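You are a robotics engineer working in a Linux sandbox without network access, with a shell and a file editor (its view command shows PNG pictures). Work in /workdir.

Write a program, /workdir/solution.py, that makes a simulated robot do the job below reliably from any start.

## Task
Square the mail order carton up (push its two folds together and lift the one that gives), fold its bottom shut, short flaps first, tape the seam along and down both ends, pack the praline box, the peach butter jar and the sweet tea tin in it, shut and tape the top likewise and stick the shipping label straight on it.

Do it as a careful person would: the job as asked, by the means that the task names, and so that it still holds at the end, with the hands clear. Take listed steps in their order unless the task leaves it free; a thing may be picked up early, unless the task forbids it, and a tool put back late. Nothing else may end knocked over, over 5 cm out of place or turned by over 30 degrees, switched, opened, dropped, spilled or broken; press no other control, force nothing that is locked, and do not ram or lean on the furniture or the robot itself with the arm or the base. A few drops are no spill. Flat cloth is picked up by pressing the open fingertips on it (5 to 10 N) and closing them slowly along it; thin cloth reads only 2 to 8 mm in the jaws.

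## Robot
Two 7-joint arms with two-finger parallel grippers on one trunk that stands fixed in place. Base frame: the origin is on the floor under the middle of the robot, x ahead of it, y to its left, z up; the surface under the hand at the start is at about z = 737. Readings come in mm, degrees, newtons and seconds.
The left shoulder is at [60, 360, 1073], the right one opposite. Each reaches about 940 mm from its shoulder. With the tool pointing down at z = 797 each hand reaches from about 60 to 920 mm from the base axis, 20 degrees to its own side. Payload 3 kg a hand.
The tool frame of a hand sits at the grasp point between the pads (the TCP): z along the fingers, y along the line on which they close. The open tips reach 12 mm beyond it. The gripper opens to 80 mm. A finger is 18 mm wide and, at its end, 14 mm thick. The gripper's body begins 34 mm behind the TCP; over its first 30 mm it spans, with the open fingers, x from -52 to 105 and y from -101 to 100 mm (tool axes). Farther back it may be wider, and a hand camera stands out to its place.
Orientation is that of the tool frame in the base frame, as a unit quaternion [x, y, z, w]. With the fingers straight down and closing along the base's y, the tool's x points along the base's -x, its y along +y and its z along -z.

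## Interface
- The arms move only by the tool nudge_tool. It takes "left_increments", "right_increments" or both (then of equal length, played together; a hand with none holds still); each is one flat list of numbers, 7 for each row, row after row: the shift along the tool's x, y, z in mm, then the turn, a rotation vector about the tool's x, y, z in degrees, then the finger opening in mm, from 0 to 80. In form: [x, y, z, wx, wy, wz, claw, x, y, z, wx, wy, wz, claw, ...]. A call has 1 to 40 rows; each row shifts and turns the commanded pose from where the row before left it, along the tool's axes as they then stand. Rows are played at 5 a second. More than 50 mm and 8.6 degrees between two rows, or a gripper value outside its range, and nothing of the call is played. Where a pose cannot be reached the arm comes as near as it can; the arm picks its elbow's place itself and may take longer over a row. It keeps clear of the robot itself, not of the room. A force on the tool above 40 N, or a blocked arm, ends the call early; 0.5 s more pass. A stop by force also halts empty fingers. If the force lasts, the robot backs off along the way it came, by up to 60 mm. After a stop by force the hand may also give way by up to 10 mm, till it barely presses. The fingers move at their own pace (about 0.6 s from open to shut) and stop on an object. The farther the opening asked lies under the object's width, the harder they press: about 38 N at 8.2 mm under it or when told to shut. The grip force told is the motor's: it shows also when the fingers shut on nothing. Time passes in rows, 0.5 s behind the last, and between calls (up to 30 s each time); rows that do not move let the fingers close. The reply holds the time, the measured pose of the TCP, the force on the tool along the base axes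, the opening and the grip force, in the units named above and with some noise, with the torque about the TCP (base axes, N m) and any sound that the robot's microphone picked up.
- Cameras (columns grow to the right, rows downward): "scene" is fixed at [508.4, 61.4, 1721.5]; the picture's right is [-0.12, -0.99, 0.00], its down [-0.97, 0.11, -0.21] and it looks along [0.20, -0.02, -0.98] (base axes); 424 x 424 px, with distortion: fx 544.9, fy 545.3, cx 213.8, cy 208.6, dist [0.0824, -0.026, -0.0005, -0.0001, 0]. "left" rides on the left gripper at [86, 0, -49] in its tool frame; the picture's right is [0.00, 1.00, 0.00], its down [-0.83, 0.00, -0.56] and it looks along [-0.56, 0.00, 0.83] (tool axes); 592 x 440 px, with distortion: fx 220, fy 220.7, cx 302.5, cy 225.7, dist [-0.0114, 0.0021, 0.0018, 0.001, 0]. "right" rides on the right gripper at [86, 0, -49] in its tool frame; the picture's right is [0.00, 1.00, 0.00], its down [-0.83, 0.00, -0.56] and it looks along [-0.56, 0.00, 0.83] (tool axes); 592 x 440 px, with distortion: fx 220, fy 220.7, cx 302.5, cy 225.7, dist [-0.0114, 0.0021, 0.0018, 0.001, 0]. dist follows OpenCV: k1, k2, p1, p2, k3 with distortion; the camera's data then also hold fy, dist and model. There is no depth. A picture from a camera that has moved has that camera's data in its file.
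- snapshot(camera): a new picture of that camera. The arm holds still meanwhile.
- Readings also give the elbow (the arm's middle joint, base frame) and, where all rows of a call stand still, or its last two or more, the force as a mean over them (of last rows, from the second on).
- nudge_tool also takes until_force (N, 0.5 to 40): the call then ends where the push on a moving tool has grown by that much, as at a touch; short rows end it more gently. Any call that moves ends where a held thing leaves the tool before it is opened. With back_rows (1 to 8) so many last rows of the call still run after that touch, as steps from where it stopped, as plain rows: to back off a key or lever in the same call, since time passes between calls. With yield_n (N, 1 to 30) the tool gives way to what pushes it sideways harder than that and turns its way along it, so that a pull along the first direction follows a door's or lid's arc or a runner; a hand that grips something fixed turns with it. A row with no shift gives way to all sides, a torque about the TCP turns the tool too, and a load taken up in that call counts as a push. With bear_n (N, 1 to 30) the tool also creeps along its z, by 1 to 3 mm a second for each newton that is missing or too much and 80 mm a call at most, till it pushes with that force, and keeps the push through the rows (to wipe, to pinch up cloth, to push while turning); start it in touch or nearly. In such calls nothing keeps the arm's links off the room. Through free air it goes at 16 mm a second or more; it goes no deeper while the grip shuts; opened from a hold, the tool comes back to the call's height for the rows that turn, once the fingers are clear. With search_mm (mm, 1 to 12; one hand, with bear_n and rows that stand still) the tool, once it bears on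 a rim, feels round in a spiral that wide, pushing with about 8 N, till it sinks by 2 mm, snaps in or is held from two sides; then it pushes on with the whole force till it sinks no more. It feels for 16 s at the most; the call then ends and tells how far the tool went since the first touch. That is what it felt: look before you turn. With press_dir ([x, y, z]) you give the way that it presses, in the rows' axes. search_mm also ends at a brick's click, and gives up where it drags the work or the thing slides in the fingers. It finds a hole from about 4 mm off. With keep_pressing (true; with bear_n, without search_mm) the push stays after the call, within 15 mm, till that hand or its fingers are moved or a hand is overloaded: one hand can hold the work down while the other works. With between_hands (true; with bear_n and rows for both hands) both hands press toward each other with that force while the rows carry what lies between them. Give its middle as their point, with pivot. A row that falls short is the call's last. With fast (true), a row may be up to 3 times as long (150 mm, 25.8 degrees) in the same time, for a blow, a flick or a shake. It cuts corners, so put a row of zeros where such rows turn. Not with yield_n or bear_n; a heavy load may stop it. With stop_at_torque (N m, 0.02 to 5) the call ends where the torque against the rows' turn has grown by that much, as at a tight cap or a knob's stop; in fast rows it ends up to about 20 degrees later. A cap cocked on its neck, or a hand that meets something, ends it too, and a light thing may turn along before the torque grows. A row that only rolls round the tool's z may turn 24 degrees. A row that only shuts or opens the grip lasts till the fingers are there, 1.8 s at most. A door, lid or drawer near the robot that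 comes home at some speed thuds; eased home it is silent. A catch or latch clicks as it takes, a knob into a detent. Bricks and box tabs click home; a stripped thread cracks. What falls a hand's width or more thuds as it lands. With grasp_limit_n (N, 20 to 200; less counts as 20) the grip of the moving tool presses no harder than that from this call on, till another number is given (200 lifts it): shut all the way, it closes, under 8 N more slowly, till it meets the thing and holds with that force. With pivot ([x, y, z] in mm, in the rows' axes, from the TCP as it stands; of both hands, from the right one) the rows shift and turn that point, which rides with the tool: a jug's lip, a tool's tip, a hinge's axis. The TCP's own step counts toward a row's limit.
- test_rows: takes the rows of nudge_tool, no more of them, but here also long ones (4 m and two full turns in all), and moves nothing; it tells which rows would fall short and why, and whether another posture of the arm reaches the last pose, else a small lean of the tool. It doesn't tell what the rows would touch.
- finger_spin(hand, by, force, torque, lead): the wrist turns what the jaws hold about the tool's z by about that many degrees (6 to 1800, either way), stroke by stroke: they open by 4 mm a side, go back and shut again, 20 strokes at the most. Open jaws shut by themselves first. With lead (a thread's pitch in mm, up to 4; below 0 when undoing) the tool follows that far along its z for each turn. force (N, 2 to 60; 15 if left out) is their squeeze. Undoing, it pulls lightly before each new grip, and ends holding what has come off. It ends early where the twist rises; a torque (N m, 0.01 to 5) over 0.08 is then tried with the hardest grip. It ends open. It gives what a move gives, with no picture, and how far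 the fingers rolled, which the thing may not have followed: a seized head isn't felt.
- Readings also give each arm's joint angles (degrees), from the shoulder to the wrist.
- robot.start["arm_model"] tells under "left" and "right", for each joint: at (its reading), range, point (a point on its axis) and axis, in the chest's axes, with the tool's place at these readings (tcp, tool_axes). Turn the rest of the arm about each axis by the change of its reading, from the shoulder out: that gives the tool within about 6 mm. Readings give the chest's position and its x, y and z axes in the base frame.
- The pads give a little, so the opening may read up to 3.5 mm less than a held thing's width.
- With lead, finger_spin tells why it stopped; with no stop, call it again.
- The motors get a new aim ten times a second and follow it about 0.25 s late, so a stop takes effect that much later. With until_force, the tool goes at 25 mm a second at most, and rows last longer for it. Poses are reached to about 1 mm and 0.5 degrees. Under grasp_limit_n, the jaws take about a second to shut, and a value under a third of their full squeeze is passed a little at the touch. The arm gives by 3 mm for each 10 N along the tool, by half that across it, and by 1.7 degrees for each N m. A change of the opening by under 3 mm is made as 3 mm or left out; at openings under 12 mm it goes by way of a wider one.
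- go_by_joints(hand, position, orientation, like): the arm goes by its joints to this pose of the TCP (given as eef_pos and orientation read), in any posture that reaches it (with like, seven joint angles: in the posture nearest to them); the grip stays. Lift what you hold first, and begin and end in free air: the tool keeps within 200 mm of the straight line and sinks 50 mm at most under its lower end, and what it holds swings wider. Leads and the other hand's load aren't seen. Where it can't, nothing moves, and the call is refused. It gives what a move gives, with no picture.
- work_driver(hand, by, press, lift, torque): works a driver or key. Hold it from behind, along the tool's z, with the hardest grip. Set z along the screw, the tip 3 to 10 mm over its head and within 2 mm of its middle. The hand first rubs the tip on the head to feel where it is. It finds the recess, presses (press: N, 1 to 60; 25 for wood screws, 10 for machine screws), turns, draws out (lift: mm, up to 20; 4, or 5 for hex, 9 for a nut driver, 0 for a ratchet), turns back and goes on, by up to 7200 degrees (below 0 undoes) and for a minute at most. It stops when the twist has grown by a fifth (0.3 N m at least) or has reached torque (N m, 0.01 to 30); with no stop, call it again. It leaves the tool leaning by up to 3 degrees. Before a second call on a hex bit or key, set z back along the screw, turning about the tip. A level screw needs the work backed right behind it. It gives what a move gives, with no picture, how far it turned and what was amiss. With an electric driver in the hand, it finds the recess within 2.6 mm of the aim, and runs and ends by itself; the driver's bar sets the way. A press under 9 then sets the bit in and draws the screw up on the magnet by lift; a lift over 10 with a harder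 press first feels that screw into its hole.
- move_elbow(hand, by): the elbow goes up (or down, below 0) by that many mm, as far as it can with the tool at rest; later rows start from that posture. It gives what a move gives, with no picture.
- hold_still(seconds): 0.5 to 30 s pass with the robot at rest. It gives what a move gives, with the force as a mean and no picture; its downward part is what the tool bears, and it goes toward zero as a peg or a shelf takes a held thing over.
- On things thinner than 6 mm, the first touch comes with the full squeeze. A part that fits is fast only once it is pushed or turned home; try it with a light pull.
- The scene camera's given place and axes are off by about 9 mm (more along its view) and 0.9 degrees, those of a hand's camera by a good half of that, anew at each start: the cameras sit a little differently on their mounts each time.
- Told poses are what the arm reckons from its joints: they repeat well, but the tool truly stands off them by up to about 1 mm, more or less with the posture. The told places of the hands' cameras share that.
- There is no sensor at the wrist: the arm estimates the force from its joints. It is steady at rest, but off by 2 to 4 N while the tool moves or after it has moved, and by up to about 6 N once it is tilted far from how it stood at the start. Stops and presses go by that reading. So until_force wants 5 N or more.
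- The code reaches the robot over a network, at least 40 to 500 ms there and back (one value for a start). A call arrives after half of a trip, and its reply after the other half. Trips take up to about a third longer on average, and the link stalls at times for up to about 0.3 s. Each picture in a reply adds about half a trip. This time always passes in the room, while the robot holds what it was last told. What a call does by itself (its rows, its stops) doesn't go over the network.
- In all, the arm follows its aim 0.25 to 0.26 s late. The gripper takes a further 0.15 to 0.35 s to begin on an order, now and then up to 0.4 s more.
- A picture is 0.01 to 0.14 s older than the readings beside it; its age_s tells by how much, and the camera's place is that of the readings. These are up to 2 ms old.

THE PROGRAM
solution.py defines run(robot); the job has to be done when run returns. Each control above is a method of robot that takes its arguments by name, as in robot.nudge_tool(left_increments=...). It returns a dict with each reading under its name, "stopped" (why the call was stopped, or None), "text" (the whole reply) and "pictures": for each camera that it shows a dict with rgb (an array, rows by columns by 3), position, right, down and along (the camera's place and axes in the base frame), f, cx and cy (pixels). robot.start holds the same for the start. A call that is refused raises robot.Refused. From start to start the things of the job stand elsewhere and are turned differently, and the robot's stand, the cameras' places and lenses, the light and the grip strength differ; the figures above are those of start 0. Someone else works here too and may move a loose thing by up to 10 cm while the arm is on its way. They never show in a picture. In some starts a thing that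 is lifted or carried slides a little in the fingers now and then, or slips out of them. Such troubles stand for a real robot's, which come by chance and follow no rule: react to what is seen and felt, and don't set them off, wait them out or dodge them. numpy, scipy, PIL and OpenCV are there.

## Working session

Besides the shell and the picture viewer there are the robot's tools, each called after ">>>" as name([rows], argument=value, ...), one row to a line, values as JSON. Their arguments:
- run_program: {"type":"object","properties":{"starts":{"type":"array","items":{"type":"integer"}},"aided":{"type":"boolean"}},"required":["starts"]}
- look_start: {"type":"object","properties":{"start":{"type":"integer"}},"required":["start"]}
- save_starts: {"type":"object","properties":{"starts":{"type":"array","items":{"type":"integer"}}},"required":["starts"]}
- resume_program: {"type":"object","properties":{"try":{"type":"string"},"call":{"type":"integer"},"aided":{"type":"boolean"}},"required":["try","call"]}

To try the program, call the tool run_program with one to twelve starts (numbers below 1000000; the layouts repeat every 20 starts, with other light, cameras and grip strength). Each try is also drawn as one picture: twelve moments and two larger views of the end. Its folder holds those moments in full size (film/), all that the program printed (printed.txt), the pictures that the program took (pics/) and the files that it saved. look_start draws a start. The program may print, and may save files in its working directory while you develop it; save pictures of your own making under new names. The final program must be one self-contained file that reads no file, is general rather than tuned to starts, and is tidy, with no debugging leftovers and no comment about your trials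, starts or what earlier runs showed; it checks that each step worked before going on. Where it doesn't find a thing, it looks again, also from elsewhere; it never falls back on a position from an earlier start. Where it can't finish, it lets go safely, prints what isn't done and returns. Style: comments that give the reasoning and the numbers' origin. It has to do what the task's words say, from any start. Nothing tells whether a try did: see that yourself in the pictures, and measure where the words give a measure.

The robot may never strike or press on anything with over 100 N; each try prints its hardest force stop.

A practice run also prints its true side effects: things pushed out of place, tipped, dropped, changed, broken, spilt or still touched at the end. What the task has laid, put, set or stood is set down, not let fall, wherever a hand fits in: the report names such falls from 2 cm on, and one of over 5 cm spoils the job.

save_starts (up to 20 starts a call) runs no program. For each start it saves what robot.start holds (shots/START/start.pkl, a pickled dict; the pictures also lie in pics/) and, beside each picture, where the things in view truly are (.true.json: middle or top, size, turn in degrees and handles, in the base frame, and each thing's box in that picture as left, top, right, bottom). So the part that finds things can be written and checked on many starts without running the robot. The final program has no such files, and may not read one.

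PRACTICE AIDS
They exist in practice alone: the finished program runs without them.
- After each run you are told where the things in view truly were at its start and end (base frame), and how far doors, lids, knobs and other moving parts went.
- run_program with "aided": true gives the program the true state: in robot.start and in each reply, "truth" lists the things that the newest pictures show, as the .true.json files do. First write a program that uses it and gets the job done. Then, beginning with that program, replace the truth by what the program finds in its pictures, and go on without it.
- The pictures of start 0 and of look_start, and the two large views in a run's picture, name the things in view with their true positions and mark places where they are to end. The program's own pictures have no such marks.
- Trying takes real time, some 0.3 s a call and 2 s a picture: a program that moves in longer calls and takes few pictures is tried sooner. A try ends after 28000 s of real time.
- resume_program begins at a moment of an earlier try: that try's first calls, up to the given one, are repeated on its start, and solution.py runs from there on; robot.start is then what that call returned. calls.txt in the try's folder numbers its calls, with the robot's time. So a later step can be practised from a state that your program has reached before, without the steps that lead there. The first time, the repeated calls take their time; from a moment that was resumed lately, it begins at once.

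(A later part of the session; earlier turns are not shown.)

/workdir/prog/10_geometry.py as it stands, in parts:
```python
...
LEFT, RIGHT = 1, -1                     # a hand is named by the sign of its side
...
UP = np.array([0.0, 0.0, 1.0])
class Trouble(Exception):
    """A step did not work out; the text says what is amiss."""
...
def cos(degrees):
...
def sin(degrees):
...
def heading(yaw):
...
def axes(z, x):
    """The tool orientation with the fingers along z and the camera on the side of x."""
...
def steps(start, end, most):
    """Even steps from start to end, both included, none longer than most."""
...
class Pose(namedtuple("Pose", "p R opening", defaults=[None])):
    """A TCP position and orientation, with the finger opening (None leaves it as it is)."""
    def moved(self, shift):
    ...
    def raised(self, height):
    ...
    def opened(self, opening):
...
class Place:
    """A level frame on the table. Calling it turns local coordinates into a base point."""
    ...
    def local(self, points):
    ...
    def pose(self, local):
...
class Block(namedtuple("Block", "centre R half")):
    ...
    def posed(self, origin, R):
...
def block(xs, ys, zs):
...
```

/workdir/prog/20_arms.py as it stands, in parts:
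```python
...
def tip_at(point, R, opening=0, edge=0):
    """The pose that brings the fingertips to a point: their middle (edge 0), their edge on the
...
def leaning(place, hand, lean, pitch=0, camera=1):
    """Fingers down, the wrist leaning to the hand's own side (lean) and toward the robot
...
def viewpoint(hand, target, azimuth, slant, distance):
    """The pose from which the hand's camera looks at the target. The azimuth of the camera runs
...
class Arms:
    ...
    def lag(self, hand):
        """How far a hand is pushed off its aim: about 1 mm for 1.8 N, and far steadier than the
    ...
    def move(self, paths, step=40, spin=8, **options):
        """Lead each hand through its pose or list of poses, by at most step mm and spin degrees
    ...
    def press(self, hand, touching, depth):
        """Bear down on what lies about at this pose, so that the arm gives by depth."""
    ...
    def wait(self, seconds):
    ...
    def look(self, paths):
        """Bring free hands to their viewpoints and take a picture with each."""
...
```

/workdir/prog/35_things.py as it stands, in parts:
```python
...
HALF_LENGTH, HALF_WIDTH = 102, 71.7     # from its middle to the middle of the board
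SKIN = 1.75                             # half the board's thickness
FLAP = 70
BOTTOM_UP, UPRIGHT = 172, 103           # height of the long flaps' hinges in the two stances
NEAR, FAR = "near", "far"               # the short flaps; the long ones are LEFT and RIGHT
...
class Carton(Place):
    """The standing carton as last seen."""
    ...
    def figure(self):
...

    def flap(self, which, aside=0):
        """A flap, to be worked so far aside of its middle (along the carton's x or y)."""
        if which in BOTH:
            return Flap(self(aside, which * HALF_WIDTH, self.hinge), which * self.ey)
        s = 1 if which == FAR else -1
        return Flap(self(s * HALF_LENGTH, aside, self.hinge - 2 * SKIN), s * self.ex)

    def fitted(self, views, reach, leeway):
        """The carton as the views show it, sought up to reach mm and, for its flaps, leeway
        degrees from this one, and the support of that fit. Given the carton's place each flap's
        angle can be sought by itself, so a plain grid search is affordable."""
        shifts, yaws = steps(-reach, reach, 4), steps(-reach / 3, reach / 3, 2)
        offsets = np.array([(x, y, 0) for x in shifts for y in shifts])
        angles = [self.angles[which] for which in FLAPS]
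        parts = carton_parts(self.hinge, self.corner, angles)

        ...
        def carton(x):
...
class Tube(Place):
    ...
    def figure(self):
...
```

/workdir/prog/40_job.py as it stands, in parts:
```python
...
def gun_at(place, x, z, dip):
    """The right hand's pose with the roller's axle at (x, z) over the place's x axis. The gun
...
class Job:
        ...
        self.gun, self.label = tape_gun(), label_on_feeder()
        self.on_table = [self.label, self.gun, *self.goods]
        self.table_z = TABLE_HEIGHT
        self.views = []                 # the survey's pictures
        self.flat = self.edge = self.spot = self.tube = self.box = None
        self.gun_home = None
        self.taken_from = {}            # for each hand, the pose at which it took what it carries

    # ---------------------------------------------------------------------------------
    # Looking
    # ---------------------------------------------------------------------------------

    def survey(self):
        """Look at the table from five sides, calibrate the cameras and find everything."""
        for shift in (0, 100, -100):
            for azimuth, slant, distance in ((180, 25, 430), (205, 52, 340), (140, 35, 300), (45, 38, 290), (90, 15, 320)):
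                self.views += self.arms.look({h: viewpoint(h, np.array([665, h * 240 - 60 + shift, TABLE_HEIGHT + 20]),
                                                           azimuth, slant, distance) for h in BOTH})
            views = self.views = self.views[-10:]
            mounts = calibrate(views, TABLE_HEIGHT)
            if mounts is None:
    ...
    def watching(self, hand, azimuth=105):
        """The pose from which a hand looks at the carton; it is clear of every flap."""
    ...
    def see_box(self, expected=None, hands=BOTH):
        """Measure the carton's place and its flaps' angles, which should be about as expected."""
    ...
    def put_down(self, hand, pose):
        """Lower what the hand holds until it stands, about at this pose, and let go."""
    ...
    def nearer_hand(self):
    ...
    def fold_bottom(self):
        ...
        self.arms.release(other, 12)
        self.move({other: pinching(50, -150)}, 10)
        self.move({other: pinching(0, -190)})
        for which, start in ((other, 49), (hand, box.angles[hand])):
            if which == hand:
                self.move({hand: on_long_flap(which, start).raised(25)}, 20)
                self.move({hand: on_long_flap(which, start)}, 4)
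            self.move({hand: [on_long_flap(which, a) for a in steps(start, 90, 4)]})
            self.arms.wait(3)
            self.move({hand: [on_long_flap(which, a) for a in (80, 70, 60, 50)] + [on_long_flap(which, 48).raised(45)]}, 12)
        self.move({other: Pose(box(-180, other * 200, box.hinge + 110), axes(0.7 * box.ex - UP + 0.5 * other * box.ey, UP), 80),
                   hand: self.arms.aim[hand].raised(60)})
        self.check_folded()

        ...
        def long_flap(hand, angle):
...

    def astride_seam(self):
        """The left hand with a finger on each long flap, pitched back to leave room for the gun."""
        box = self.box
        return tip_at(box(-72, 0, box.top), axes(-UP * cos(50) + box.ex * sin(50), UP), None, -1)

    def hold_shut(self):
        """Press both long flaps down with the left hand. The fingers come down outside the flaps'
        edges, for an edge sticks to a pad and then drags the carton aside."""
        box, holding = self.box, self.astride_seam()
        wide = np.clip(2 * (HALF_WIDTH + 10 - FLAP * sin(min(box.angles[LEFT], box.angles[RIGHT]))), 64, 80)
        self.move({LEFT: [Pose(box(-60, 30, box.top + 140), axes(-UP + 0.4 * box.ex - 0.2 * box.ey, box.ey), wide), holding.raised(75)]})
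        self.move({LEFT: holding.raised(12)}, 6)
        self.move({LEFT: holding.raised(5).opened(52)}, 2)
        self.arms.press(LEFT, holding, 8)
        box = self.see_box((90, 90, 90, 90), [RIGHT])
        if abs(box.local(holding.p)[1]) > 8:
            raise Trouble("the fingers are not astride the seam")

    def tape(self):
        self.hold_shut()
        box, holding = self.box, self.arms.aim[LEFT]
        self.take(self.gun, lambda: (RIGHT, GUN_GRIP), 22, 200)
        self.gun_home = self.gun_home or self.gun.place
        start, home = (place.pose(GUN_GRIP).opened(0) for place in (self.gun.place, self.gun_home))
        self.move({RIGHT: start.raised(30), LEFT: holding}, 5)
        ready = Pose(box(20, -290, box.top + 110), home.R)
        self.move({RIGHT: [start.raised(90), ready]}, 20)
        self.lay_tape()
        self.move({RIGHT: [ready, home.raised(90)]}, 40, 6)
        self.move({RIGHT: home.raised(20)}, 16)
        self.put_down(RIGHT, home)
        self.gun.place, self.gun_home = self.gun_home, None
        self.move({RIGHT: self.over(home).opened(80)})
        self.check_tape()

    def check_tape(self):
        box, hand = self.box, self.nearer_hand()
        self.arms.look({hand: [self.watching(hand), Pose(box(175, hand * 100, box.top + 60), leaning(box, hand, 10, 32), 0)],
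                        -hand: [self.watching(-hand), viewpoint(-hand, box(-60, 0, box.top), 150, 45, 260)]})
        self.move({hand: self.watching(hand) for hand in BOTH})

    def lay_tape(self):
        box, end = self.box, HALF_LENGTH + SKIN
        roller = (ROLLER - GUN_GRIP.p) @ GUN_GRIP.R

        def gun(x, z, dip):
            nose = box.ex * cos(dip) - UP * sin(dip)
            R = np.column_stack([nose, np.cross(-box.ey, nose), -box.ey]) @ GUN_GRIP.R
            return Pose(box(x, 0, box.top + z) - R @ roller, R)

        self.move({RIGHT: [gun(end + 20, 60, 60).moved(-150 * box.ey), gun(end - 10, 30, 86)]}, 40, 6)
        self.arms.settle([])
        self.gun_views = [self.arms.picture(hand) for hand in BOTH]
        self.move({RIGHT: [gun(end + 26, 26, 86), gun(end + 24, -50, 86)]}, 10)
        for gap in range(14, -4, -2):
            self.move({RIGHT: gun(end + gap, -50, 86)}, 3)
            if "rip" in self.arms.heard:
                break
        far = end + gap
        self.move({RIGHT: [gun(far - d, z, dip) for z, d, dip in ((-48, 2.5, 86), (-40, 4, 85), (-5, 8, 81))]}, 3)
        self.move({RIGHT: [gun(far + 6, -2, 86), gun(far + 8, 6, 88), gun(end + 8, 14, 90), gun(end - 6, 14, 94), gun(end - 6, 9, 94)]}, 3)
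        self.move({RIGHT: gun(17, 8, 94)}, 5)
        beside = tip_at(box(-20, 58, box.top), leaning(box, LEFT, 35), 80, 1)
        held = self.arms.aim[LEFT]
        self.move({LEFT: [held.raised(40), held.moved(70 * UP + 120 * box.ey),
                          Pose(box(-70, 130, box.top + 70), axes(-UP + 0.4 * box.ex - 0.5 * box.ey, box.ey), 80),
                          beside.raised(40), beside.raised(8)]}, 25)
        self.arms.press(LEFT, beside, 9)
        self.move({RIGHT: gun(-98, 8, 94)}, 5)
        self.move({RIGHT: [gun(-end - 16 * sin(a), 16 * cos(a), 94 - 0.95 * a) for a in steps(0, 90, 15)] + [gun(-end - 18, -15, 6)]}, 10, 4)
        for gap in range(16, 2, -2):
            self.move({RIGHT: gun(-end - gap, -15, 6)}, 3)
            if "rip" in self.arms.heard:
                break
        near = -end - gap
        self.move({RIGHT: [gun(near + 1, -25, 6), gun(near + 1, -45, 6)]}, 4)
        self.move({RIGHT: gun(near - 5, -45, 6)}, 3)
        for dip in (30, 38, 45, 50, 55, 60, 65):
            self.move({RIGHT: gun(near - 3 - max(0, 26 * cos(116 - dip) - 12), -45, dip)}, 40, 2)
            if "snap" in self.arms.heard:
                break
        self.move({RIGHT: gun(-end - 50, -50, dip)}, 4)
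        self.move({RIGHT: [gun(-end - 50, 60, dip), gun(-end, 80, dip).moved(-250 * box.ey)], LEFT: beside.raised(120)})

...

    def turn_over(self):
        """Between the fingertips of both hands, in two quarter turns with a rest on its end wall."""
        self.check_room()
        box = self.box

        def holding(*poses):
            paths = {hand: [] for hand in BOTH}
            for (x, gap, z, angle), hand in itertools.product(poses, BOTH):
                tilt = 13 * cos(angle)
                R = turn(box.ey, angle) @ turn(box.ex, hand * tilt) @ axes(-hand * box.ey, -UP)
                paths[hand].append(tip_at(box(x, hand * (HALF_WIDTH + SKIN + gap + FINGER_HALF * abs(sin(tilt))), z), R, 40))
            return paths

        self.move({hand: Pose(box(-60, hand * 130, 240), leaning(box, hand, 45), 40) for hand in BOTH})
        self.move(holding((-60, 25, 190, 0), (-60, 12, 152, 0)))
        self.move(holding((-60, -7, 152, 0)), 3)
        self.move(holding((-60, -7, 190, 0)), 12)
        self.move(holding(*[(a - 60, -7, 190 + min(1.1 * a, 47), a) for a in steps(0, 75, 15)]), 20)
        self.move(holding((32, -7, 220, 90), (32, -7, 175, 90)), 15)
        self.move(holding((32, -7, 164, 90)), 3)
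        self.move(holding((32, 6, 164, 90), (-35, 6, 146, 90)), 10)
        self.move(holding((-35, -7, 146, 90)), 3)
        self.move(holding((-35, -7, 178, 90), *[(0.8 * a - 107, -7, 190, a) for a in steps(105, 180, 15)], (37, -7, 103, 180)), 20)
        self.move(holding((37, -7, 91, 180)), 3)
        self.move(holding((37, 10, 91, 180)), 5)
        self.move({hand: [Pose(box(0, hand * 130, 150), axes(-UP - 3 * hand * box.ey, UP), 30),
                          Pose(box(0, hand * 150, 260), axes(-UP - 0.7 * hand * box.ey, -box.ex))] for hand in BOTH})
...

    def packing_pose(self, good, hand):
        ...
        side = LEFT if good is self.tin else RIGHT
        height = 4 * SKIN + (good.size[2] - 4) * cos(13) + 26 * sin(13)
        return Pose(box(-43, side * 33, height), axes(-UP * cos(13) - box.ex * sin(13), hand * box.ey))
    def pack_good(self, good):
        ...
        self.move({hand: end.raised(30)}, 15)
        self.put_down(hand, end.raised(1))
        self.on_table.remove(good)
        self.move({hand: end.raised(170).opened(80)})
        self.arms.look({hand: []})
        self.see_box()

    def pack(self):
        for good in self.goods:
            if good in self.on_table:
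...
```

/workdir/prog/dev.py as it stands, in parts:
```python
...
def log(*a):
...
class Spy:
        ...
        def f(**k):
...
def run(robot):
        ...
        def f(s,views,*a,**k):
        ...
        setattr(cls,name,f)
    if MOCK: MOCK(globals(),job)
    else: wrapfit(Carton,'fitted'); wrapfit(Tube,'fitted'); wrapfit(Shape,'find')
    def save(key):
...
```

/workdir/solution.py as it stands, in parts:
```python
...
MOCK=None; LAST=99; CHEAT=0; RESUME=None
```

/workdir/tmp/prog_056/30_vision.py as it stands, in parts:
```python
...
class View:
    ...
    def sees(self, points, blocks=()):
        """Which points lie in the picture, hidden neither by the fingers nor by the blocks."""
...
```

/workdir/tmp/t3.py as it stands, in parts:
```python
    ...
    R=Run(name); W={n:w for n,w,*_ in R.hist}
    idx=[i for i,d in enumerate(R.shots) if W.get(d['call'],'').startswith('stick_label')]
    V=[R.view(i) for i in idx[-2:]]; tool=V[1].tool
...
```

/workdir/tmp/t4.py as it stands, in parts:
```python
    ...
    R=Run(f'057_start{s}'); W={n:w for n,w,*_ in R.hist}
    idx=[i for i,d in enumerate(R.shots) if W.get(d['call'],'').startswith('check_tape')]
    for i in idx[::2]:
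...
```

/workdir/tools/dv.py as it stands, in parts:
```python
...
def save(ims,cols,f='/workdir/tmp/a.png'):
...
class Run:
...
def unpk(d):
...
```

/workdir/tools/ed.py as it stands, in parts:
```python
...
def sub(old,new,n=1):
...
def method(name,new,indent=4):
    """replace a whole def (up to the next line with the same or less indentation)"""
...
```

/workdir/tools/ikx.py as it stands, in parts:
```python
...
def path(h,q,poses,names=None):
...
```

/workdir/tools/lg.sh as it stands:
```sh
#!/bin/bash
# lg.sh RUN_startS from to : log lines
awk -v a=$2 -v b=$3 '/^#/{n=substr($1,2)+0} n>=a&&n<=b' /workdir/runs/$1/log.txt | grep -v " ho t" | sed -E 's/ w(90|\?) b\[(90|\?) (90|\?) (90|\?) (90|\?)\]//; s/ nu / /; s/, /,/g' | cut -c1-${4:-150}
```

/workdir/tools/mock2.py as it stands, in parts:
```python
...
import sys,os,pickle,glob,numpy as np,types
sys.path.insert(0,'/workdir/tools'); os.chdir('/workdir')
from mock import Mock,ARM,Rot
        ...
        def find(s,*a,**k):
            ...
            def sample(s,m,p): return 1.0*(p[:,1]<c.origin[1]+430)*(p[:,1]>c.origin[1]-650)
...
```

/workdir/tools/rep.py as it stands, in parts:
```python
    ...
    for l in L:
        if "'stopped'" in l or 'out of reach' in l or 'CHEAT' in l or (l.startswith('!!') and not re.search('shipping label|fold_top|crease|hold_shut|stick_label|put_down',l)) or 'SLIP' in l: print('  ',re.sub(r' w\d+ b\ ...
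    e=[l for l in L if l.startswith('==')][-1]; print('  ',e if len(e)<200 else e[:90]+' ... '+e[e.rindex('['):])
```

View /workdir/tmp/a.png

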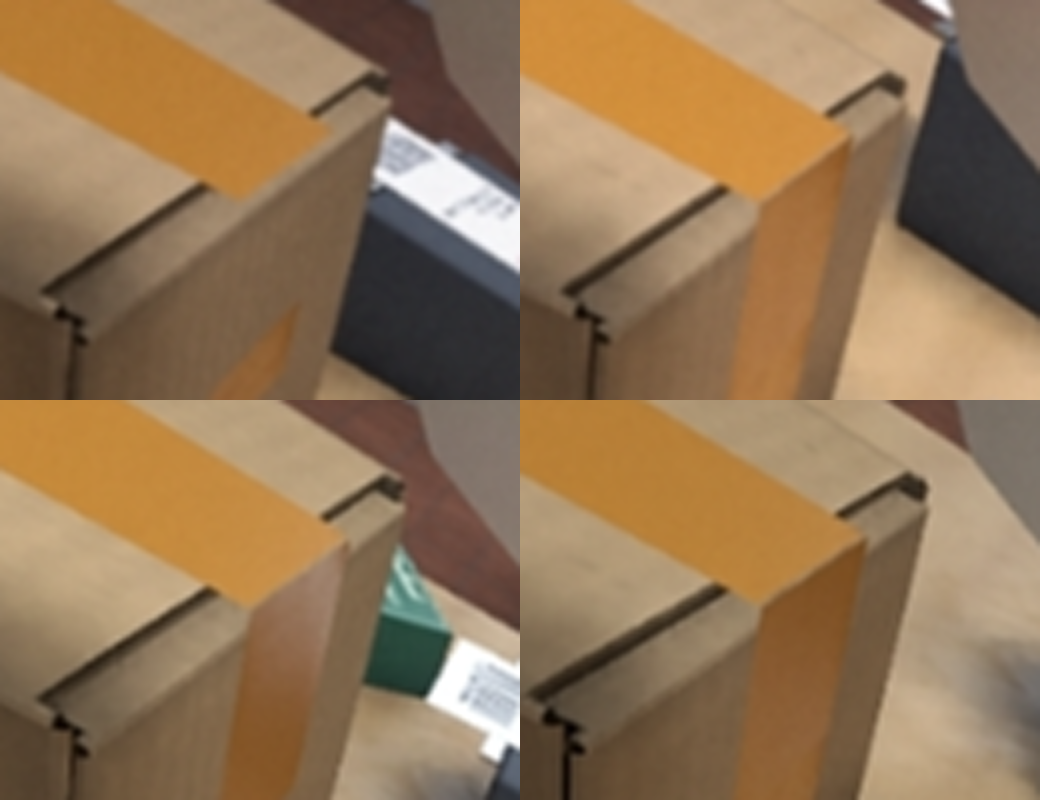

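```bash
cd /workdir && export OMP_NUM_THREADS=1 && cat > tmp/p.py <<'E'
import sys; sys.path.insert(0,'/workdir/tools')
from ed import *
method('astride_seam','')
sub('''    # ---------------------------------------------------------------------------------



    def hold_shut''','''    # ---------------------------------------------------------------------------------

    def hold_shut''')
method('hold_shut','''
    def hold_shut(self):
        """Press both long flaps down with the left hand, a finger on each, pitched back to leave
        room for the gun. It presses in the middle, or the tape's pull would tip the carton.

        The fingers come down outside the flaps' edges, for an edge sticks to a pad and then
        drags the carton aside."""
        box = self.box
        holding = tip_at(box(-10, 0, box.top), axes(-UP * cos(38) + box.ex * sin(38), UP), None, -1)
        wide = np.clip(2 * (HALF_WIDTH + 10 - FLAP * sin(min(box.angles[LEFT], box.angles[RIGHT]))), 64, 80)
        self.move({LEFT: [Pose(box(-30, 30, box.top + 140), axes(-UP + 0.4 * box.ex - 0.2 * box.ey, box.ey), wide), holding.raised(75)]})
        self.move({LEFT: holding.raised(12)}, 6)
        self.move({LEFT: holding.raised(5).opened(52)}, 2)
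        self.arms.press(LEFT, holding, 9)
        box = self.see_box((90, 90, 90, 90), [RIGHT])
        if abs(box.local(holding.p)[1]) > 8:
            raise Trouble("the fingers are not astride the seam")
''')
method('check_tape','''
    def check_tape(self):
        """One camera looks back at the far wall, the other at the near one; both see the seam."""
        box, hand = self.box, self.nearer_hand()
        beyond = Pose(box(160, hand * 15, box.top + 50), axes(-UP * cos(25) + box.ex * sin(25), heading(box.yaw + hand * 25)), 80)
        views = self.arms.look({hand: [self.watching(hand), beyond.raised(60), beyond],
                                -hand: [self.watching(-hand), viewpoint(-hand, box(-60, 0, box.top), 150, 45, 260)]})
        self.move({hand: [beyond.raised(60), self.watching(hand)], -hand: self.watching(-hand)})
        bare = [part for part, support in box.tape_support(views).items() if support < 0.45]
        if bare:
            raise Trouble(f"no tape shows on the {' and the '.join(bare)}")
''')
method('lay_tape','''
    def lay_tape(self):
        """Roll the tape up the far wall, along the seam and down the near wall, and cut it. It
        is heard to rip wherever it takes hold, and to snap when it is cut."""
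        box, end = self.box, HALF_LENGTH + SKIN

        def gun(x, z, dip):
            return gun_at(box, x, box.top + z, dip)

        def touch_wall(side, z, dip):
            for gap in range(18, -4, -2):
                self.move({RIGHT: gun(side * (end + gap), z, dip)}, 3)
                if "rip" in self.arms.heard:
                    break
            return side * (end + gap)

        self.move({RIGHT: [gun(end + 30, 60, 60).moved(-150 * box.ey), gun(end + 28, 30, 86)]}, 40, 6)
        self.move({RIGHT: gun(end + 26, -52, 86)}, 10)
        far = touch_wall(1, -52, 86)
        # Sideways the gun gives about 1.4 mm a newton, so it is led well into the wall.
        self.move({RIGHT: [gun(far - into, z, dip) for into, z, dip in ((3, -50, 86), (5, -42, 85), (6, -5, 81))]}, 3)
        self.move({RIGHT: [gun(far + 6, -2, 86), gun(far + 8, 8, 88), gun(end + 8, 16, 90), gun(end - 8, 16, 94)]}, 3)
        self.arms.press(RIGHT, gun(end - 8, 11, 94), 3)
        height = box.top + 8
        self.move({RIGHT: self.arms.aim[RIGHT].moved(-18 * box.ex)}, 5)
        if self.arms.pose(RIGHT).opening > self.arms.held[RIGHT] + 5:
            raise Trouble("the tape gun has caught on the carton")
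        rolling = self.arms.aim[RIGHT].raised(self.arms.lag(RIGHT)[2] - 4)

        # The roller now keeps the flaps down; the left hand makes way and pins the carton at its side.
        beside = tip_at(box(-20, 58, box.top), leaning(box, LEFT, 35), 80, 1)
        astride = self.arms.aim[LEFT]
        self.move({LEFT: [astride.raised(12), astride.moved(45 * UP - 30 * box.ex), astride.moved(box.R @ [-60, 120, 70]),
                          Pose(box(-70, 130, box.top + 70), axes(-UP + 0.4 * box.ex - 0.5 * box.ey, box.ey), 80),
                          beside.raised(40), beside.raised(8)]}, 25)
        self.arms.press(LEFT, beside, 9)
        self.move({RIGHT: [rolling, rolling.moved(-176 * box.ex)]}, 5)
        self.move({RIGHT: [gun(-end - 16 * sin(a), 16 * cos(a), 94 - 0.95 * a) for a in steps(0, 90, 15)] + [gun(-end - 20, -15, 6)]}, 10, 4)
        near = touch_wall(-1, -15, 6)
        self.move({RIGHT: [gun(near + 2, -25, 6), gun(near + 2, -54, 6)]}, 4)
        self.move({RIGHT: gun(near - 5, -54, 6)}, 3)
        # Raising the handle swings the blade, 26 mm from the roller's axle, against the tape.
        for dip, gap in ((40, 3), (50, 3), (55, 3), (60, 2), (64, 1), (68, -1), (70, -3)):
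            self.move({RIGHT: gun(near - gap - max(0, 26 * cos(116 - dip) - 12), -54, dip)}, 40, 2)
            if "snap" in self.arms.heard:
                break
        self.move({RIGHT: gun(-end - 50, -58, dip)}, 4)
        self.move({RIGHT: gun(-end - 50, 60, dip)}, 20)
        self.move({RIGHT: gun(-end, 80, dip).moved(-250 * box.ey), LEFT: beside.raised(120)})
''')
sub("        height = box.top + 8\n","")
sub('''    def fitted(self, views, reach, leeway):''','''    def tape_support(self, views):
        """For each stretch of the 48 mm tape, how well the best view shows its two edges."""
        end = HALF_LENGTH + SKIN
        body = block((2 - end, end - 2), (-HALF_WIDTH, HALF_WIDTH), (-self.top, -2))
        offsets = np.array([(x, y, 0) for x in steps(-4, 4, 2) for y in steps(-12, 12, 1)]) @ self.R.T
        supports = {}
        for part, line in (("far end", [(end, -8), (end, -38)]), ("seam's far half", [(95, 0), (0, 0)]),
                           ("seam's near half", [(0, 0), (-95, 0)]), ("near end", [(-end, -8), (-end, -38)])):
            edges = figure([[(x, y, z) for x, z in line] for y in (-24, 24)], [body], 3)
            points, tangents, blocks = edges.posed(self(0, 0, self.top), self.R)
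            supports[part] = max((view.support(offsets[:, None] + points, tangents) * view.sees(points, blocks)).mean(1).max()
                                 for view in views)
        return supports

    def fitted(self, views, reach, leeway):''')
# packing check
sub('''        self.put_down(hand, end.raised(1))
        self.on_table.remove(good)
        self.move({hand: end.raised(170).opened(80)})
        self.arms.look({hand: []})
        self.see_box()
''','''        self.put_down(hand, end.raised(1))
        self.move({hand: end.raised(170).opened(80)})
        place, support = good.shape.find(self.arms.look({hand: []}), self.table_z + FLOOR, Place(end.p, self.box.yaw))
        # The walls hide a part of its outline, so less support will do than on the table.
        if support < 0.6 * good.least_support or not self.see_box().contains(place):
            raise Trouble(f"the {good.name} does not show in the carton")
        self.on_table.remove(good)
''')
sub("height = 4 * SKIN + (good","height = FLOOR + (good")
sub("FLAP = 70\n","FLOOR = 4 * SKIN                        # two layers of flaps\nFLAP = 70\n")
sub('''    def flap(self, which, aside=0):''','''    def contains(self, place):
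        return all(abs(self.local(place.origin)[:2]) < [HALF_LENGTH, HALF_WIDTH])

    def flap(self, which, aside=0):''')
sub('''        self.arms.wait(3)
        self.move({hand: [long_flap(hand, a) for a in (75, 60, 45, 30)]''','''        self.arms.wait(6)
        self.move({hand: [long_flap(hand, a) for a in (75, 60, 45, 30)]''')
sub('''    if MOCK: MOCK(globals(),job)
''','''    ts=Carton.tape_support
    def tape_support(s,views):
        r={'m':1} if MOCK else ts(s,views); log('  TAPE',[v.index for v in views],[round(float(x),2) for x in r.values()]); return r
    Carton.tape_support=tape_support
    if MOCK: MOCK(globals(),job)
''')
E
python tmp/p.py && sed -i "s/or 'SLIP' in l:/or 'SLIP' in l or 'TAPE' in l or 'TROUBLE' in l:/" tools/rep.py && cat tools/mock2.py | cut -c1-200 | head -50; python tools/build.py resume=057_start60:6 last=6
```

```text
"""kinematic dry run of solution.py (dev build) with ideal perception: reach and collisions"""
import sys,os,pickle,glob,numpy as np,types
sys.path.insert(0,'/workdir/tools'); os.chdir('/workdir')
from mock import Mock,ARM,Rot
from tab import truth
EDGE={0:(557.8,-22,-4.1),1:(544.7,-145,-3.5),2:(575.4,230,-3.4),3:(577.4,-55,3.2),4:(524.7,-52,4.9),5:(529.8,-97,1),6:(519.7,-54,-5.4),7:(537.2,-27,6.9),8:(532.2,46,-3.7),9:(507.3,16,1.2)}
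GUN={1:(739,-444,6),2:(851,-313,-7),4:(744,-413,9),6:(774,-472,-3),15:(800,-380,5)}
if os.path.exists('tmp/edges.pkl'): e,g=pickle.load(open('tmp/edges.pkl','rb')); EDGE.update(e); GUN.update(g)
def one(n):
    os.chdir('/workdir'); st=pickle.load(open(f'shots/{n}/start.pkl','rb')); T=truth(n); out=[]; seen=set()
    src=open('solution.py').read(); os.makedirs(f'tmp/m{n}',exist_ok=True); os.chdir(f'tmp/m{n}'); G={}; exec(compile(src,'/workdir/solution.py','exec'),G)
    import traceback
    def where(): return next((f'{x.name}:{x.lineno}' for x in traceback.extract_stack()[::-1] if hasattr(G['Job'],x.name)),'')
    def note(k,v):
        if k not in seen: seen.add(k); out.append(f'{k} {v}')
    J=[]
    class M(Mock):
        def nudge_tool(s,**k):
            rows={h:np.reshape(k.get(h+'_increments',[]),(-1,7)) for h in ARM}; job=J[0]
            for h in ARM:
                for i,r in enumerate(rows[h]):
                    assert np.linalg.norm(r[:3])<=50 and np.linalg.norm(r[3:6])<=8.6
                    p,R=s.cmd[h]; p=p+R@r[:3]; R=R@Rot.from_rotvec(np.radians(r[3:6])).as_matrix(); s.cmd[h]=(p,R); s.w[h]=r[6]
                    s.q[h],e,a=ARM[h].ik(s.q[h],p,R)
                    if e>2 or a>1: note(f'SHORT {where()} {h}',f'{e:.0f}mm {a:.0f}d q{np.int_(np.degrees(s.q[h])).tolist()}')
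                    if job.gun.place is not None and p[2]<job.table_z+190:
                        P=p+G['HAND_BODY']@R.T
                        if P[:,2].min()<job.table_z+80:
                            for t in job.on_table:
                                g=min(x.gap(P) for x in t.solids()) if not(t is job.gun and where()[:4] in('take','tape','put_')) else 9
                                if g<0: note(f'HIT {where()} {h} {t.name}',f'{g:.0f}')
                            L=job.edge.local(P)
                            if ((L[:,0]>-2)&(L[:,2]<2)).any(): note(f'TABLE {where()} {h}','')
            s.t+=max(map(len,rows.values()))*.2+.7
            return s.reply()
        def test_rows(s,**k):
            (key,rows),=k.items(); h=key.split('_')[0]; p,R=s.cmd[h]; q=s.q[h]
            for r in np.reshape(rows,(-1,7)):
                for f in np.linspace(0,1,8)[1:]: q,e,a=ARM[h].ik(q,p+R@r[:3]*f,R@Rot.from_rotvec(np.radians(r[3:6])*f).as_matrix())
                p=p+R@r[:3]; R=R@Rot.from_rotvec(np.radians(r[3:6])).as_matrix()
                if e>2 or a>1: return {h+' hand would fall short':1,'text':'short'}
            return {}
    def hook(G,job):
        J.append(job); Place=G['Place']; z=T['praline box']['foot_top_z'][0]
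        P=lambda k,d=0:Place([*T[k]['centre'][:2],z],T[k]['yaw']+d)
        if n==0: T['mail order carton']=dict(centre=[734,2],yaw=-108)
        c=P('mail order carton',90); e=EDGE.get(n,(c.origin[0]-155,c.origin[1],0))
        known={job.praline.shape:P('praline box'),job.tin.shape:P('sweet tea tin'),job.jar.shape:P('peach butter jar'),job.label.shape:P('shipping label',90),G['FLAT_CARTON']:c.shifted(0,-70),G['TABLE
               job.gun.shape:P('red tape gun') if 'red tape gun' in T else Place([*GUN[n][:2],z],GUN[n][2])}
        def find(s,*a,**k):
resume 057_start60 call 174
```

>>> resume_program(try="057_start60", call=174, aided=true)

```text
start 60: the program ran to its end; ended at 490 s after 64 calls; force stops 0; side effects: none; picture: runs/058_start60/film.png
truly, at the start (base frame, mm): praline box middle [664.0, 274.0, 752.0], turned -36.0 degrees; mail order carton inside top [691.0, 16.0, 805.0], turned -108.0 degrees; peach butter jar middle [596.0, -358.0, 765.0], turned -73.0 degrees; sweet tea tin middle [669.0, 162.0, 765.0], turned 84.0 degrees; shipping label middle [783.0, 249.0, 807.0], turned -105.0 degrees; mail order carton back bottom flap middle [609.0, -105.0, 743.0], turned to 0.0 degrees (shut 90.0, open 0.0); mail order carton back wall middle [691.0, -131.0, 743.0], turned to 178.0 degrees (shut 90.0, open 0.0); mail order carton back top flap middle [774.0, -157.0, 743.0], turned to 0.0 degrees (shut 90.0, open 0.0); red tape gun middle [757.0, -391.0, 761.0], turned 30.0 degrees; mail order carton front bottom flap middle [651.0, 28.0, 734.0], turned to 0.0 degrees (shut 90.0, open 0.0); mail order carton left bottom flap middle [664.0, 56.0, 740.0], turned to 0.0 degrees (shut 90.0, open 0.0); mail order carton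 left wall middle [743.0, 31.0, 740.0], turned to 2.0 degrees (shut 90.0, open 0.0); mail order carton front top flap middle [816.0, -24.0, 734.0], turned to 0.0 degrees (shut 90.0, open 0.0); mail order carton left top flap middle [821.0, 6.0, 740.0], turned to 0.0 degrees (shut 90.0, open 0.0); label feeder middle [813.0, 241.0, 769.0], turned -105.0 degrees
truly, at the end (base frame, mm): mail order carton middle [650.0, -83.0, 853.0], turned -6.0 degrees; praline box middle [664.0, 280.0, 752.0], turned -5.0 degrees; mail order carton inside top [657.0, -12.0, 898.0], turned -6.0 degrees; peach butter jar middle [587.0, -421.0, 765.0], turned -73.0 degrees; sweet tea tin middle [700.0, 353.0, 765.0], turned 84.0 degrees; shipping label middle [783.0, 249.0, 807.0], turned -105.0 degrees; mail order carton front bottom flap middle [653.0, -47.0, 904.0], turned to 90.2 degrees (shut 90.0, open 0.0); mail order carton back bottom flap middle [661.0, 24.0, 904.0], turned to 90.3 degrees (shut 90.0, open 0.0); mail order carton left bottom flap middle [591.0, -5.0, 900.0], turned to 89.9 degrees (shut 90.0, open 0.0); mail order carton back wall middle [665.0, 60.0, 853.0], turned to 90.2 degrees (shut 90.0, open 0.0); mail order carton right bottom flap middle [723.0, -18.0, 900.0], turned to 89.9 degrees (shut 90.0, open 0.0); mail order carton left wall middle [556.0, -1.0, 853.0], turned to 89.8 degrees (shut 90.0, open 0.0); mail order carton right wall middle [758.0, -22.0, 853.0], turned to 89.8 degrees (shut 90.0, open 0.0); mail order carton front top flap middle [650.0, -82.0, 767.0], turned to 1.2 degrees (shut 90.0, open 0.0); mail order carton back top flap middle [665.0, 59.0, 767.0], turned to 1.0 degrees (shut 90.0, open 0.0); mail order carton left top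 flap middle [556.0, -1.0, 771.0], turned to 0.2 degrees (shut 90.0, open 0.0)
truly, parts that move: mail order carton back bottom flap turns from 90 (shut) to 0 (open) degrees: 0 at the start, -2.4 to 90.3 on the way, 90.3 at the end; mail order carton back wall turns from 90 (shut) to 0 (open) degrees: 178 at the start, 45 to 178 on the way, 90.2 at the end; mail order carton back top flap turns from 90 (shut) to 0 (open) degrees: 0 at the start, -0.1 to 10 on the way, 1 at the end; mail order carton front bottom flap turns from 90 (shut) to 0 (open) degrees: 0 at the start, -1.5 to 90.3 on the way, 90.2 at the end; mail order carton left bottom flap turns from 90 (shut) to 0 (open) degrees: 0 at the start, 0 to 100.7 on the way, 89.9 at the end; mail order carton left wall turns from 90 (shut) to 0 (open) degrees: 2 at the start, 2 to 135 on the way, 89.8 at the end; mail order carton front top flap turns from 90 (shut) to 0 (open) degrees: 0 at the start, -0.4 to 2 on the way, 1.2 at the end; mail order carton left top flap turns from 90 (shut) to 0 (open) degrees: 0 at the start, 0 to 0.2 on the way, 0.2 at the end
```

```bash
cd /workdir && export OMP_NUM_THREADS=1 && bash tools/lg.sh 058_start60 174 240 400 | grep -E "hold_shut|lay_tape|TAPE|==" | sed -E 's/ t\[[^]]*\]//; s/lay_tape//; s/ y-?[0-9]+ / /' | cut -c1-120; cat > tools/tapes.py <<'E'
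"""tapes.py RUN... : crops of the check_tape views"""
import sys; sys.path.insert(0,'/workdir/tools')
from dv import *
ims=[]
for d in sorted(sum((glob.glob(f'/workdir/runs/{a}*') for a in sys.argv[1:]),[]),key=lambda d:int(d.split('start')[1])):
    R=Run(d.split('/')[-1]); W={n:w for n,w,*_ in R.hist}
    idx=[i for i,q in enumerate(R.shots) if W.get(q['call'],'').startswith('check_tape')]
    for k,i in enumerate(idx):
        box=unpk([f for f in R.fits if f['kind']=='Carton' and f['views'][-1]<i][-1]['got']); v=R.view(i); s=1-2*(k%2); e=HALF_LENGTH+SKIN
        a,y=np.meshgrid(np.arange(-110,85,1.),np.arange(-80,80,1.),indexing='ij')
        P=np.stack([s*(e+np.minimum(a,0)),s*y,box.top-np.maximum(a,0)],-1)@box.R.T+box.origin
        im=v.sample(v.rgb,P).copy(); im[[110,150],:12]=255; cv2.putText(im,d.split('start')[1]+' '+'FN'[k%2]+str(k//2),(2,14),0,.5,(0,0,255),1); ims.append(im)
save(ims,8 if len(ims)<33 else 12)
E
python tools/tapes.py 058
```

```text
#175 hold_shut:1416 t357 l[1,0,0]F[-1,1,-1]w64 r[0,0,0]F[-2,3,0]w80 w90 b[87 87 49 49] in[656,-12,898] 
#176 hold_shut:1417 t360 l[1,0,4]F[0,1,6]w64 r[0,0,0]F[-3,3,0]w80 w90 b[88 88 68 68] in[656,-12,898] 
#177 hold_shut:1418 t362 l[0,-1,4]F[-2,-1,8]w52 r[0,0,0]F[-3,3,0]w80 w90 b[89 89 78 79] in[656,-12,898] 
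#178 hold_shut:1419 t363 l[0,-1,5]F[0,1,9]w51 r[0,0,0]F[-3,3,-1]w80 w90 b[90 90 89 89] in[656,-12,898] 
#179 hold_shut:1419 t364 l[0,-1,8]F[-1,1,13]w50 r[0,0,0]F[-3,3,-1]w80 in[656,-12,898] 
#194 :1467 t394 l[0,-1,8]F[-1,0,13]w51 r[2,-1,0]F[-3,0,-6]w22 in[656,-12,898] 
#195 :1468 t396 l[0,-1,8]F[0,0,12]w51 r[2,-1,0]F[-4,2,-5]w22 in[656,-12,898] 
#196 :1469 t397 l[0,-1,8]F[0,1,13]w51 r[2,-1,0]F[-5,2,-7]w22 in[656,-12,898] 
#197 :1469 t398 l[0,-1,8]F[-1,1,14]w51 r[2,-1,0]F[-1,1,-5]w22 in[656,-12,898] 
#198 :1469 t399 l[0,-1,8]F[-1,1,13]w51 r[2,0,-1]F[-2,0,-7]w22 in[656,-12,898] 
#199 :1469 t400 l[0,-1,8]F[-1,1,13]w51 r[2,0,0]F[-3,1,-7]w22 in[656,-12,898] 
#200 :1469 t401 l[1,-1,8]F[-1,0,13]w51 r[2,-1,0]F[-3,3,-6]w22 in[656,-12,898] 
#201 :1469 t402 l[0,-1,8]F[-1,1,13]w51 r[3,-1,-1]F[-2,2,-6]w22 in[656,-12,898] 
#202 :1469 t402 l[0,-1,8]F[-1,1,13]w51 r[3,-1,0]F[-2,3,-8]w22 in[656,-12,898] 
#203 :1469 t403 l[0,-1,8]F[-1,1,13]w51 r[3,-1,0]F[2,2,-6]w22 in[656,-12,898] {'heard': 'rip'}
#204 :1471 t408 l[0,-1,8]F[-1,1,13]w51 r[4,-1,1]F[1,3,-6]w23 in[656,-12,898] {'heard': 'rip,rip'}
#205 :1472 t412 l[0,-1,8]F[0,0,13]w51 r[2,-1,0]F[-2,2,-6]w22 in[656,-12,898] 
#206 :1473 t414 l[0,-1,8]F[0,0,13]w51 r[3,0,0]F[-2,2,-5]w22 in[656,-12,898] 
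#207 :1473 t415 l[0,-1,8]F[0,0,13]w51 r[3,0,3]F[-1,2,1]w22 in[656,-12,898] {'heard': 'rip'}
#208 :1474 t416 l[0,-1,8]F[0,0,13]w51 r[3,-1,3]F[-2,0,2]w22 in[656,-12,898] {'heard': 'rip'}
#209 :1482 t422 l[0,0,0]F[2,1,0]w80 r[3,-1,3]F[-3,1,2]w22 in[656,-12,898] 
#210 :1485 t424 l[1,1,4]F[0,1,9]w80 r[3,-1,3]F[-3,2,1]w22 in[656,-12,898] 
#211 :1485 t425 l[1,1,9]F[-3,1,20]w80 r[2,-1,3]F[-3,2,0]w22 in[656,-12,898] 
#212 :1486 t433 l[1,0,9]F[-3,1,19]w80 r[2,0,4]F[-1,4,2]w22 in[656,-12,898] {'heard': 'rip,rip,rip,rip,rip'}
#213 :1487 t441 l[1,0,9]F[-3,1,20]w80 r[1,1,0]F[-2,0,-6]w22 in[656,-12,898] 
#214 :1488 t442 l[1,0,9]F[-3,1,20]w80 r[1,1,0]F[-4,1,-5]w22 in[656,-12,898] 
#215 :1488 t442 l[1,0,9]F[-3,1,20]w80 r[1,1,1]F[-1,-1,-6]w22 in[656,-12,898] 
#216 :1488 t443 l[1,0,9]F[-3,1,20]w80 r[2,1,0]F[-2,2,-6]w22 in[656,-12,898] 
#217 :1488 t444 l[1,0,9]F[-3,1,20]w80 r[1,1,0]F[-2,0,-7]w22 in[656,-12,898] 
#218 :1488 t445 l[1,0,9]F[-2,1,20]w80 r[1,1,1]F[-6,1,-7]w22 in[656,-12,898] {'heard': 'rip'}
#219 :1489 t448 l[2,1,9]F[0,0,18]w80 r[0,0,0]F[-7,1,-5]w22 in[657,-12,898] {'heard': 'rip,rip'}
#220 :1490 t449 l[2,1,9]F[-2,1,19]w80 r[1,1,1]F[-3,1,-8]w22 in[657,-12,898] 
#221 :1493 t453 l[2,1,9]F[-1,1,18]w80 r[2,0,0]F[-3,0,-7]w22 in[657,-12,898] 
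#222 :1493 t455 l[2,1,9]F[-1,1,18]w80 r[1,1,1]F[-2,2,-7]w22 in[657,-12,898] 
#223 :1493 t456 l[2,1,9]F[-1,1,18]w80 r[1,0,0]F[-3,2,-7]w22 in[657,-12,898] 
#224 :1493 t457 l[2,1,9]F[0,0,19]w80 r[1,1,1]F[-3,2,-5]w22 in[657,-12,898] {'heard': 'snap'}
#225 :1496 t460 l[2,1,9]F[0,1,18]w80 r[2,1,1]F[-1,2,-7]w22 in[657,-12,898] 
#226 :1497 t461 l[2,1,9]F[0,1,18]w80 r[2,1,1]F[-2,0,-6]w22 in[657,-12,898] 
#227 :1498 t464 l[1,1,0]F[3,2,-3]w80 r[1,0,-1]F[-4,3,-7]w22 in[657,-12,898] 
  TAPE [3,4] [0.86,0.85,0.89,0.81]
== DONE
```

View /workdir/tmp/a.png

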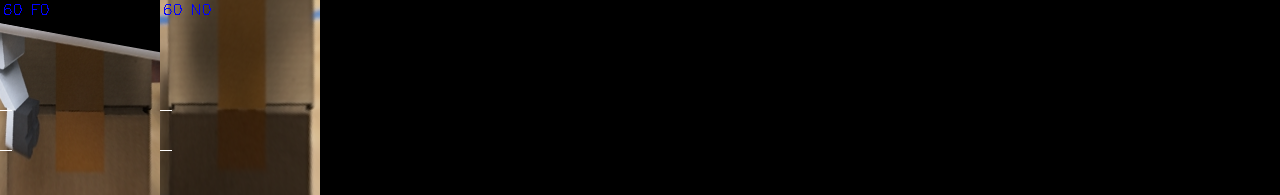

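```bash
cd /workdir && export OMP_NUM_THREADS=1 && grep -h "^!!" runs/057_start61/log.txt | cut -c1-110 | head -20; for s in 61 71; do grep -E "^#.*stick_label" runs/057_start$s/log.txt | sed -E 's/ r\[.*y-?[0-9]+ / /; s/stick_label//' | cut -c1-90 | sed -n '3,12p'; done; grep -E "^#.*turn_over" runs/057_start61/log.txt | sed -E 's/ w(90|\?) b\[.*//; s/turn_over//' | cut -c1-100
```

```text
!! 324 pack_good:1489 peach butter jar in hand [1.0, 1.3, 5.8] tilt 6
!! 329 put_down:1008 peach butter jar moved [-4.0, 1.0, -1.0] tilt 0
!! 389 fold_top:1349 sweet tea tin moved [2.0, -4.0, 0.0] tilt 0
!! 390 fold_top:1350 peach butter jar moved [2.0, -4.0, -1.0] tilt 0
!! 441 lay_tape:1431 praline box moved [4.0, -2.0, 0.0] tilt 0
!! 445 lay_tape:1431 red tape gun in hand [-3.3, -1.9, -1.5] tilt 89
!! 467 stick_label:1518 shipping label in hand [0.1, -31.3, 16.2] tilt 45
!! 474 stick_label:1528 shipping label in hand [-0.2, 32.6, -11.5] tilt 0
!! 478 stick_label:1536 shipping label in hand [-0.9, -39.0, -39.9] tilt 0
!! 479 stick_label:1537 shipping label in hand [-0.3, 77.6, -4.0] tilt 0
#464 :1514 nu t978 l[0,0,1]F[2,-1,-2]w40 
#465 :1515 nu t981 l[1,0,1]F[3,-1,-2]w40 
#466 :1516 nu t982 l[2,0,8]F[2,0,7]w0 
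#467 :1518 nu t989 l[0,0,-1]F[3,1,-3]w0 
#468 :1525 nu t994 l[1,0,0]F[1,0,-2]w0 
#469 :1526 nu t996 l[1,0,0]F[0,0,-1]w0 
#470 :1526 ho t998 l[1,0,0]F[0,0,-1]w0 
#473 :1527 nu t1000 l[1,0,0]F[1,0,0]w0 
#474 :1528 nu t1004 l[1,0,1]F[2,-2,2]w0 
#475 :1529 nu t1005 l[1,0,0]F[2,-1,1]w14 
#466 :1514 nu t880 l[1,0,1]F[1,-2,0]w40 
#467 :1515 nu t882 l[0,-1,0]F[2,-3,-2]w40 
#468 :1516 nu t884 l[1,0,7]F[2,-2,9]w1 
#469 :1518 nu t890 l[0,-1,0]F[2,-2,-1]w0 
#470 :1525 nu t896 l[0,0,-1]F[2,-2,-2]w0 
#471 :1526 nu t898 l[0,0,-1]F[2,-2,-1]w0 
#472 :1526 go t899 l[0,0,-1]F[3,-2,0]w0 
#473 :1526 ho t900 l[0,0,-1]F[3,-2,0]w0 
#476 :1527 nu t902 l[0,0,-1]F[2,-1,-1]w0 
#477 :1528 nu t906 l[0,-1,2]F[2,-2,4]w0 
#254 :1454 nu t539 l[0,0,0]F[-1,0,-1]w40 r[0,1,1]F[1,0,-2]w40
#255 :1455 nu t541 l[1,0,0]F[0,1,3]w40 r[-1,0,0]F[0,0,-1]w40
#256 :1456 nu t543 l[3,8,0]F[3,12,1]w40 r[0,-7,0]F[-2,-13,0]w40
#257 :1457 nu t545 l[3,8,-1]F[2,13,-3]w40 r[0,-7,0]F[-2,-12,-2]w40
#258 :1458 nu t548 l[3,8,-2]F[2,12,-2]w40 r[0,-7,-1]F[-1,-10,-2]w40
#259 :1459 nu t550 l[4,8,-2]F[2,13,-3]w40 r[0,-7,-1]F[-1,-12,0]w40
#260 :1460 nu t551 l[4,9,2]F[2,15,3]w40 r[0,-6,3]F[-1,-9,7]w39
#261 :1461 nu t554 l[1,1,-1]F[2,0,-2]w40 r[-1,0,0]F[0,0,-2]w40
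#262 :1462 nu t556 l[3,7,-1]F[2,12,0]w40 r[-1,-7,0]F[-2,-13,1]w40
#263 :1463 nu t560 l[2,8,-1]F[0,12,-2]w40 r[0,-7,-1]F[-1,-11,-1]w40
#264 :1464 nu t562 l[2,9,-1]F[2,13,0]w40 r[-1,-6,1]F[-4,-12,4]w40
#265 :1465 nu t563 l[-1,1,0]F[3,-1,-1]w40 r[-1,0,-1]F[1,2,0]w40
#266 :1466 nu t567 l[0,-1,-1]F[2,1,-2]w30 r[-1,0,-2]F[1,0,-2]w30
```

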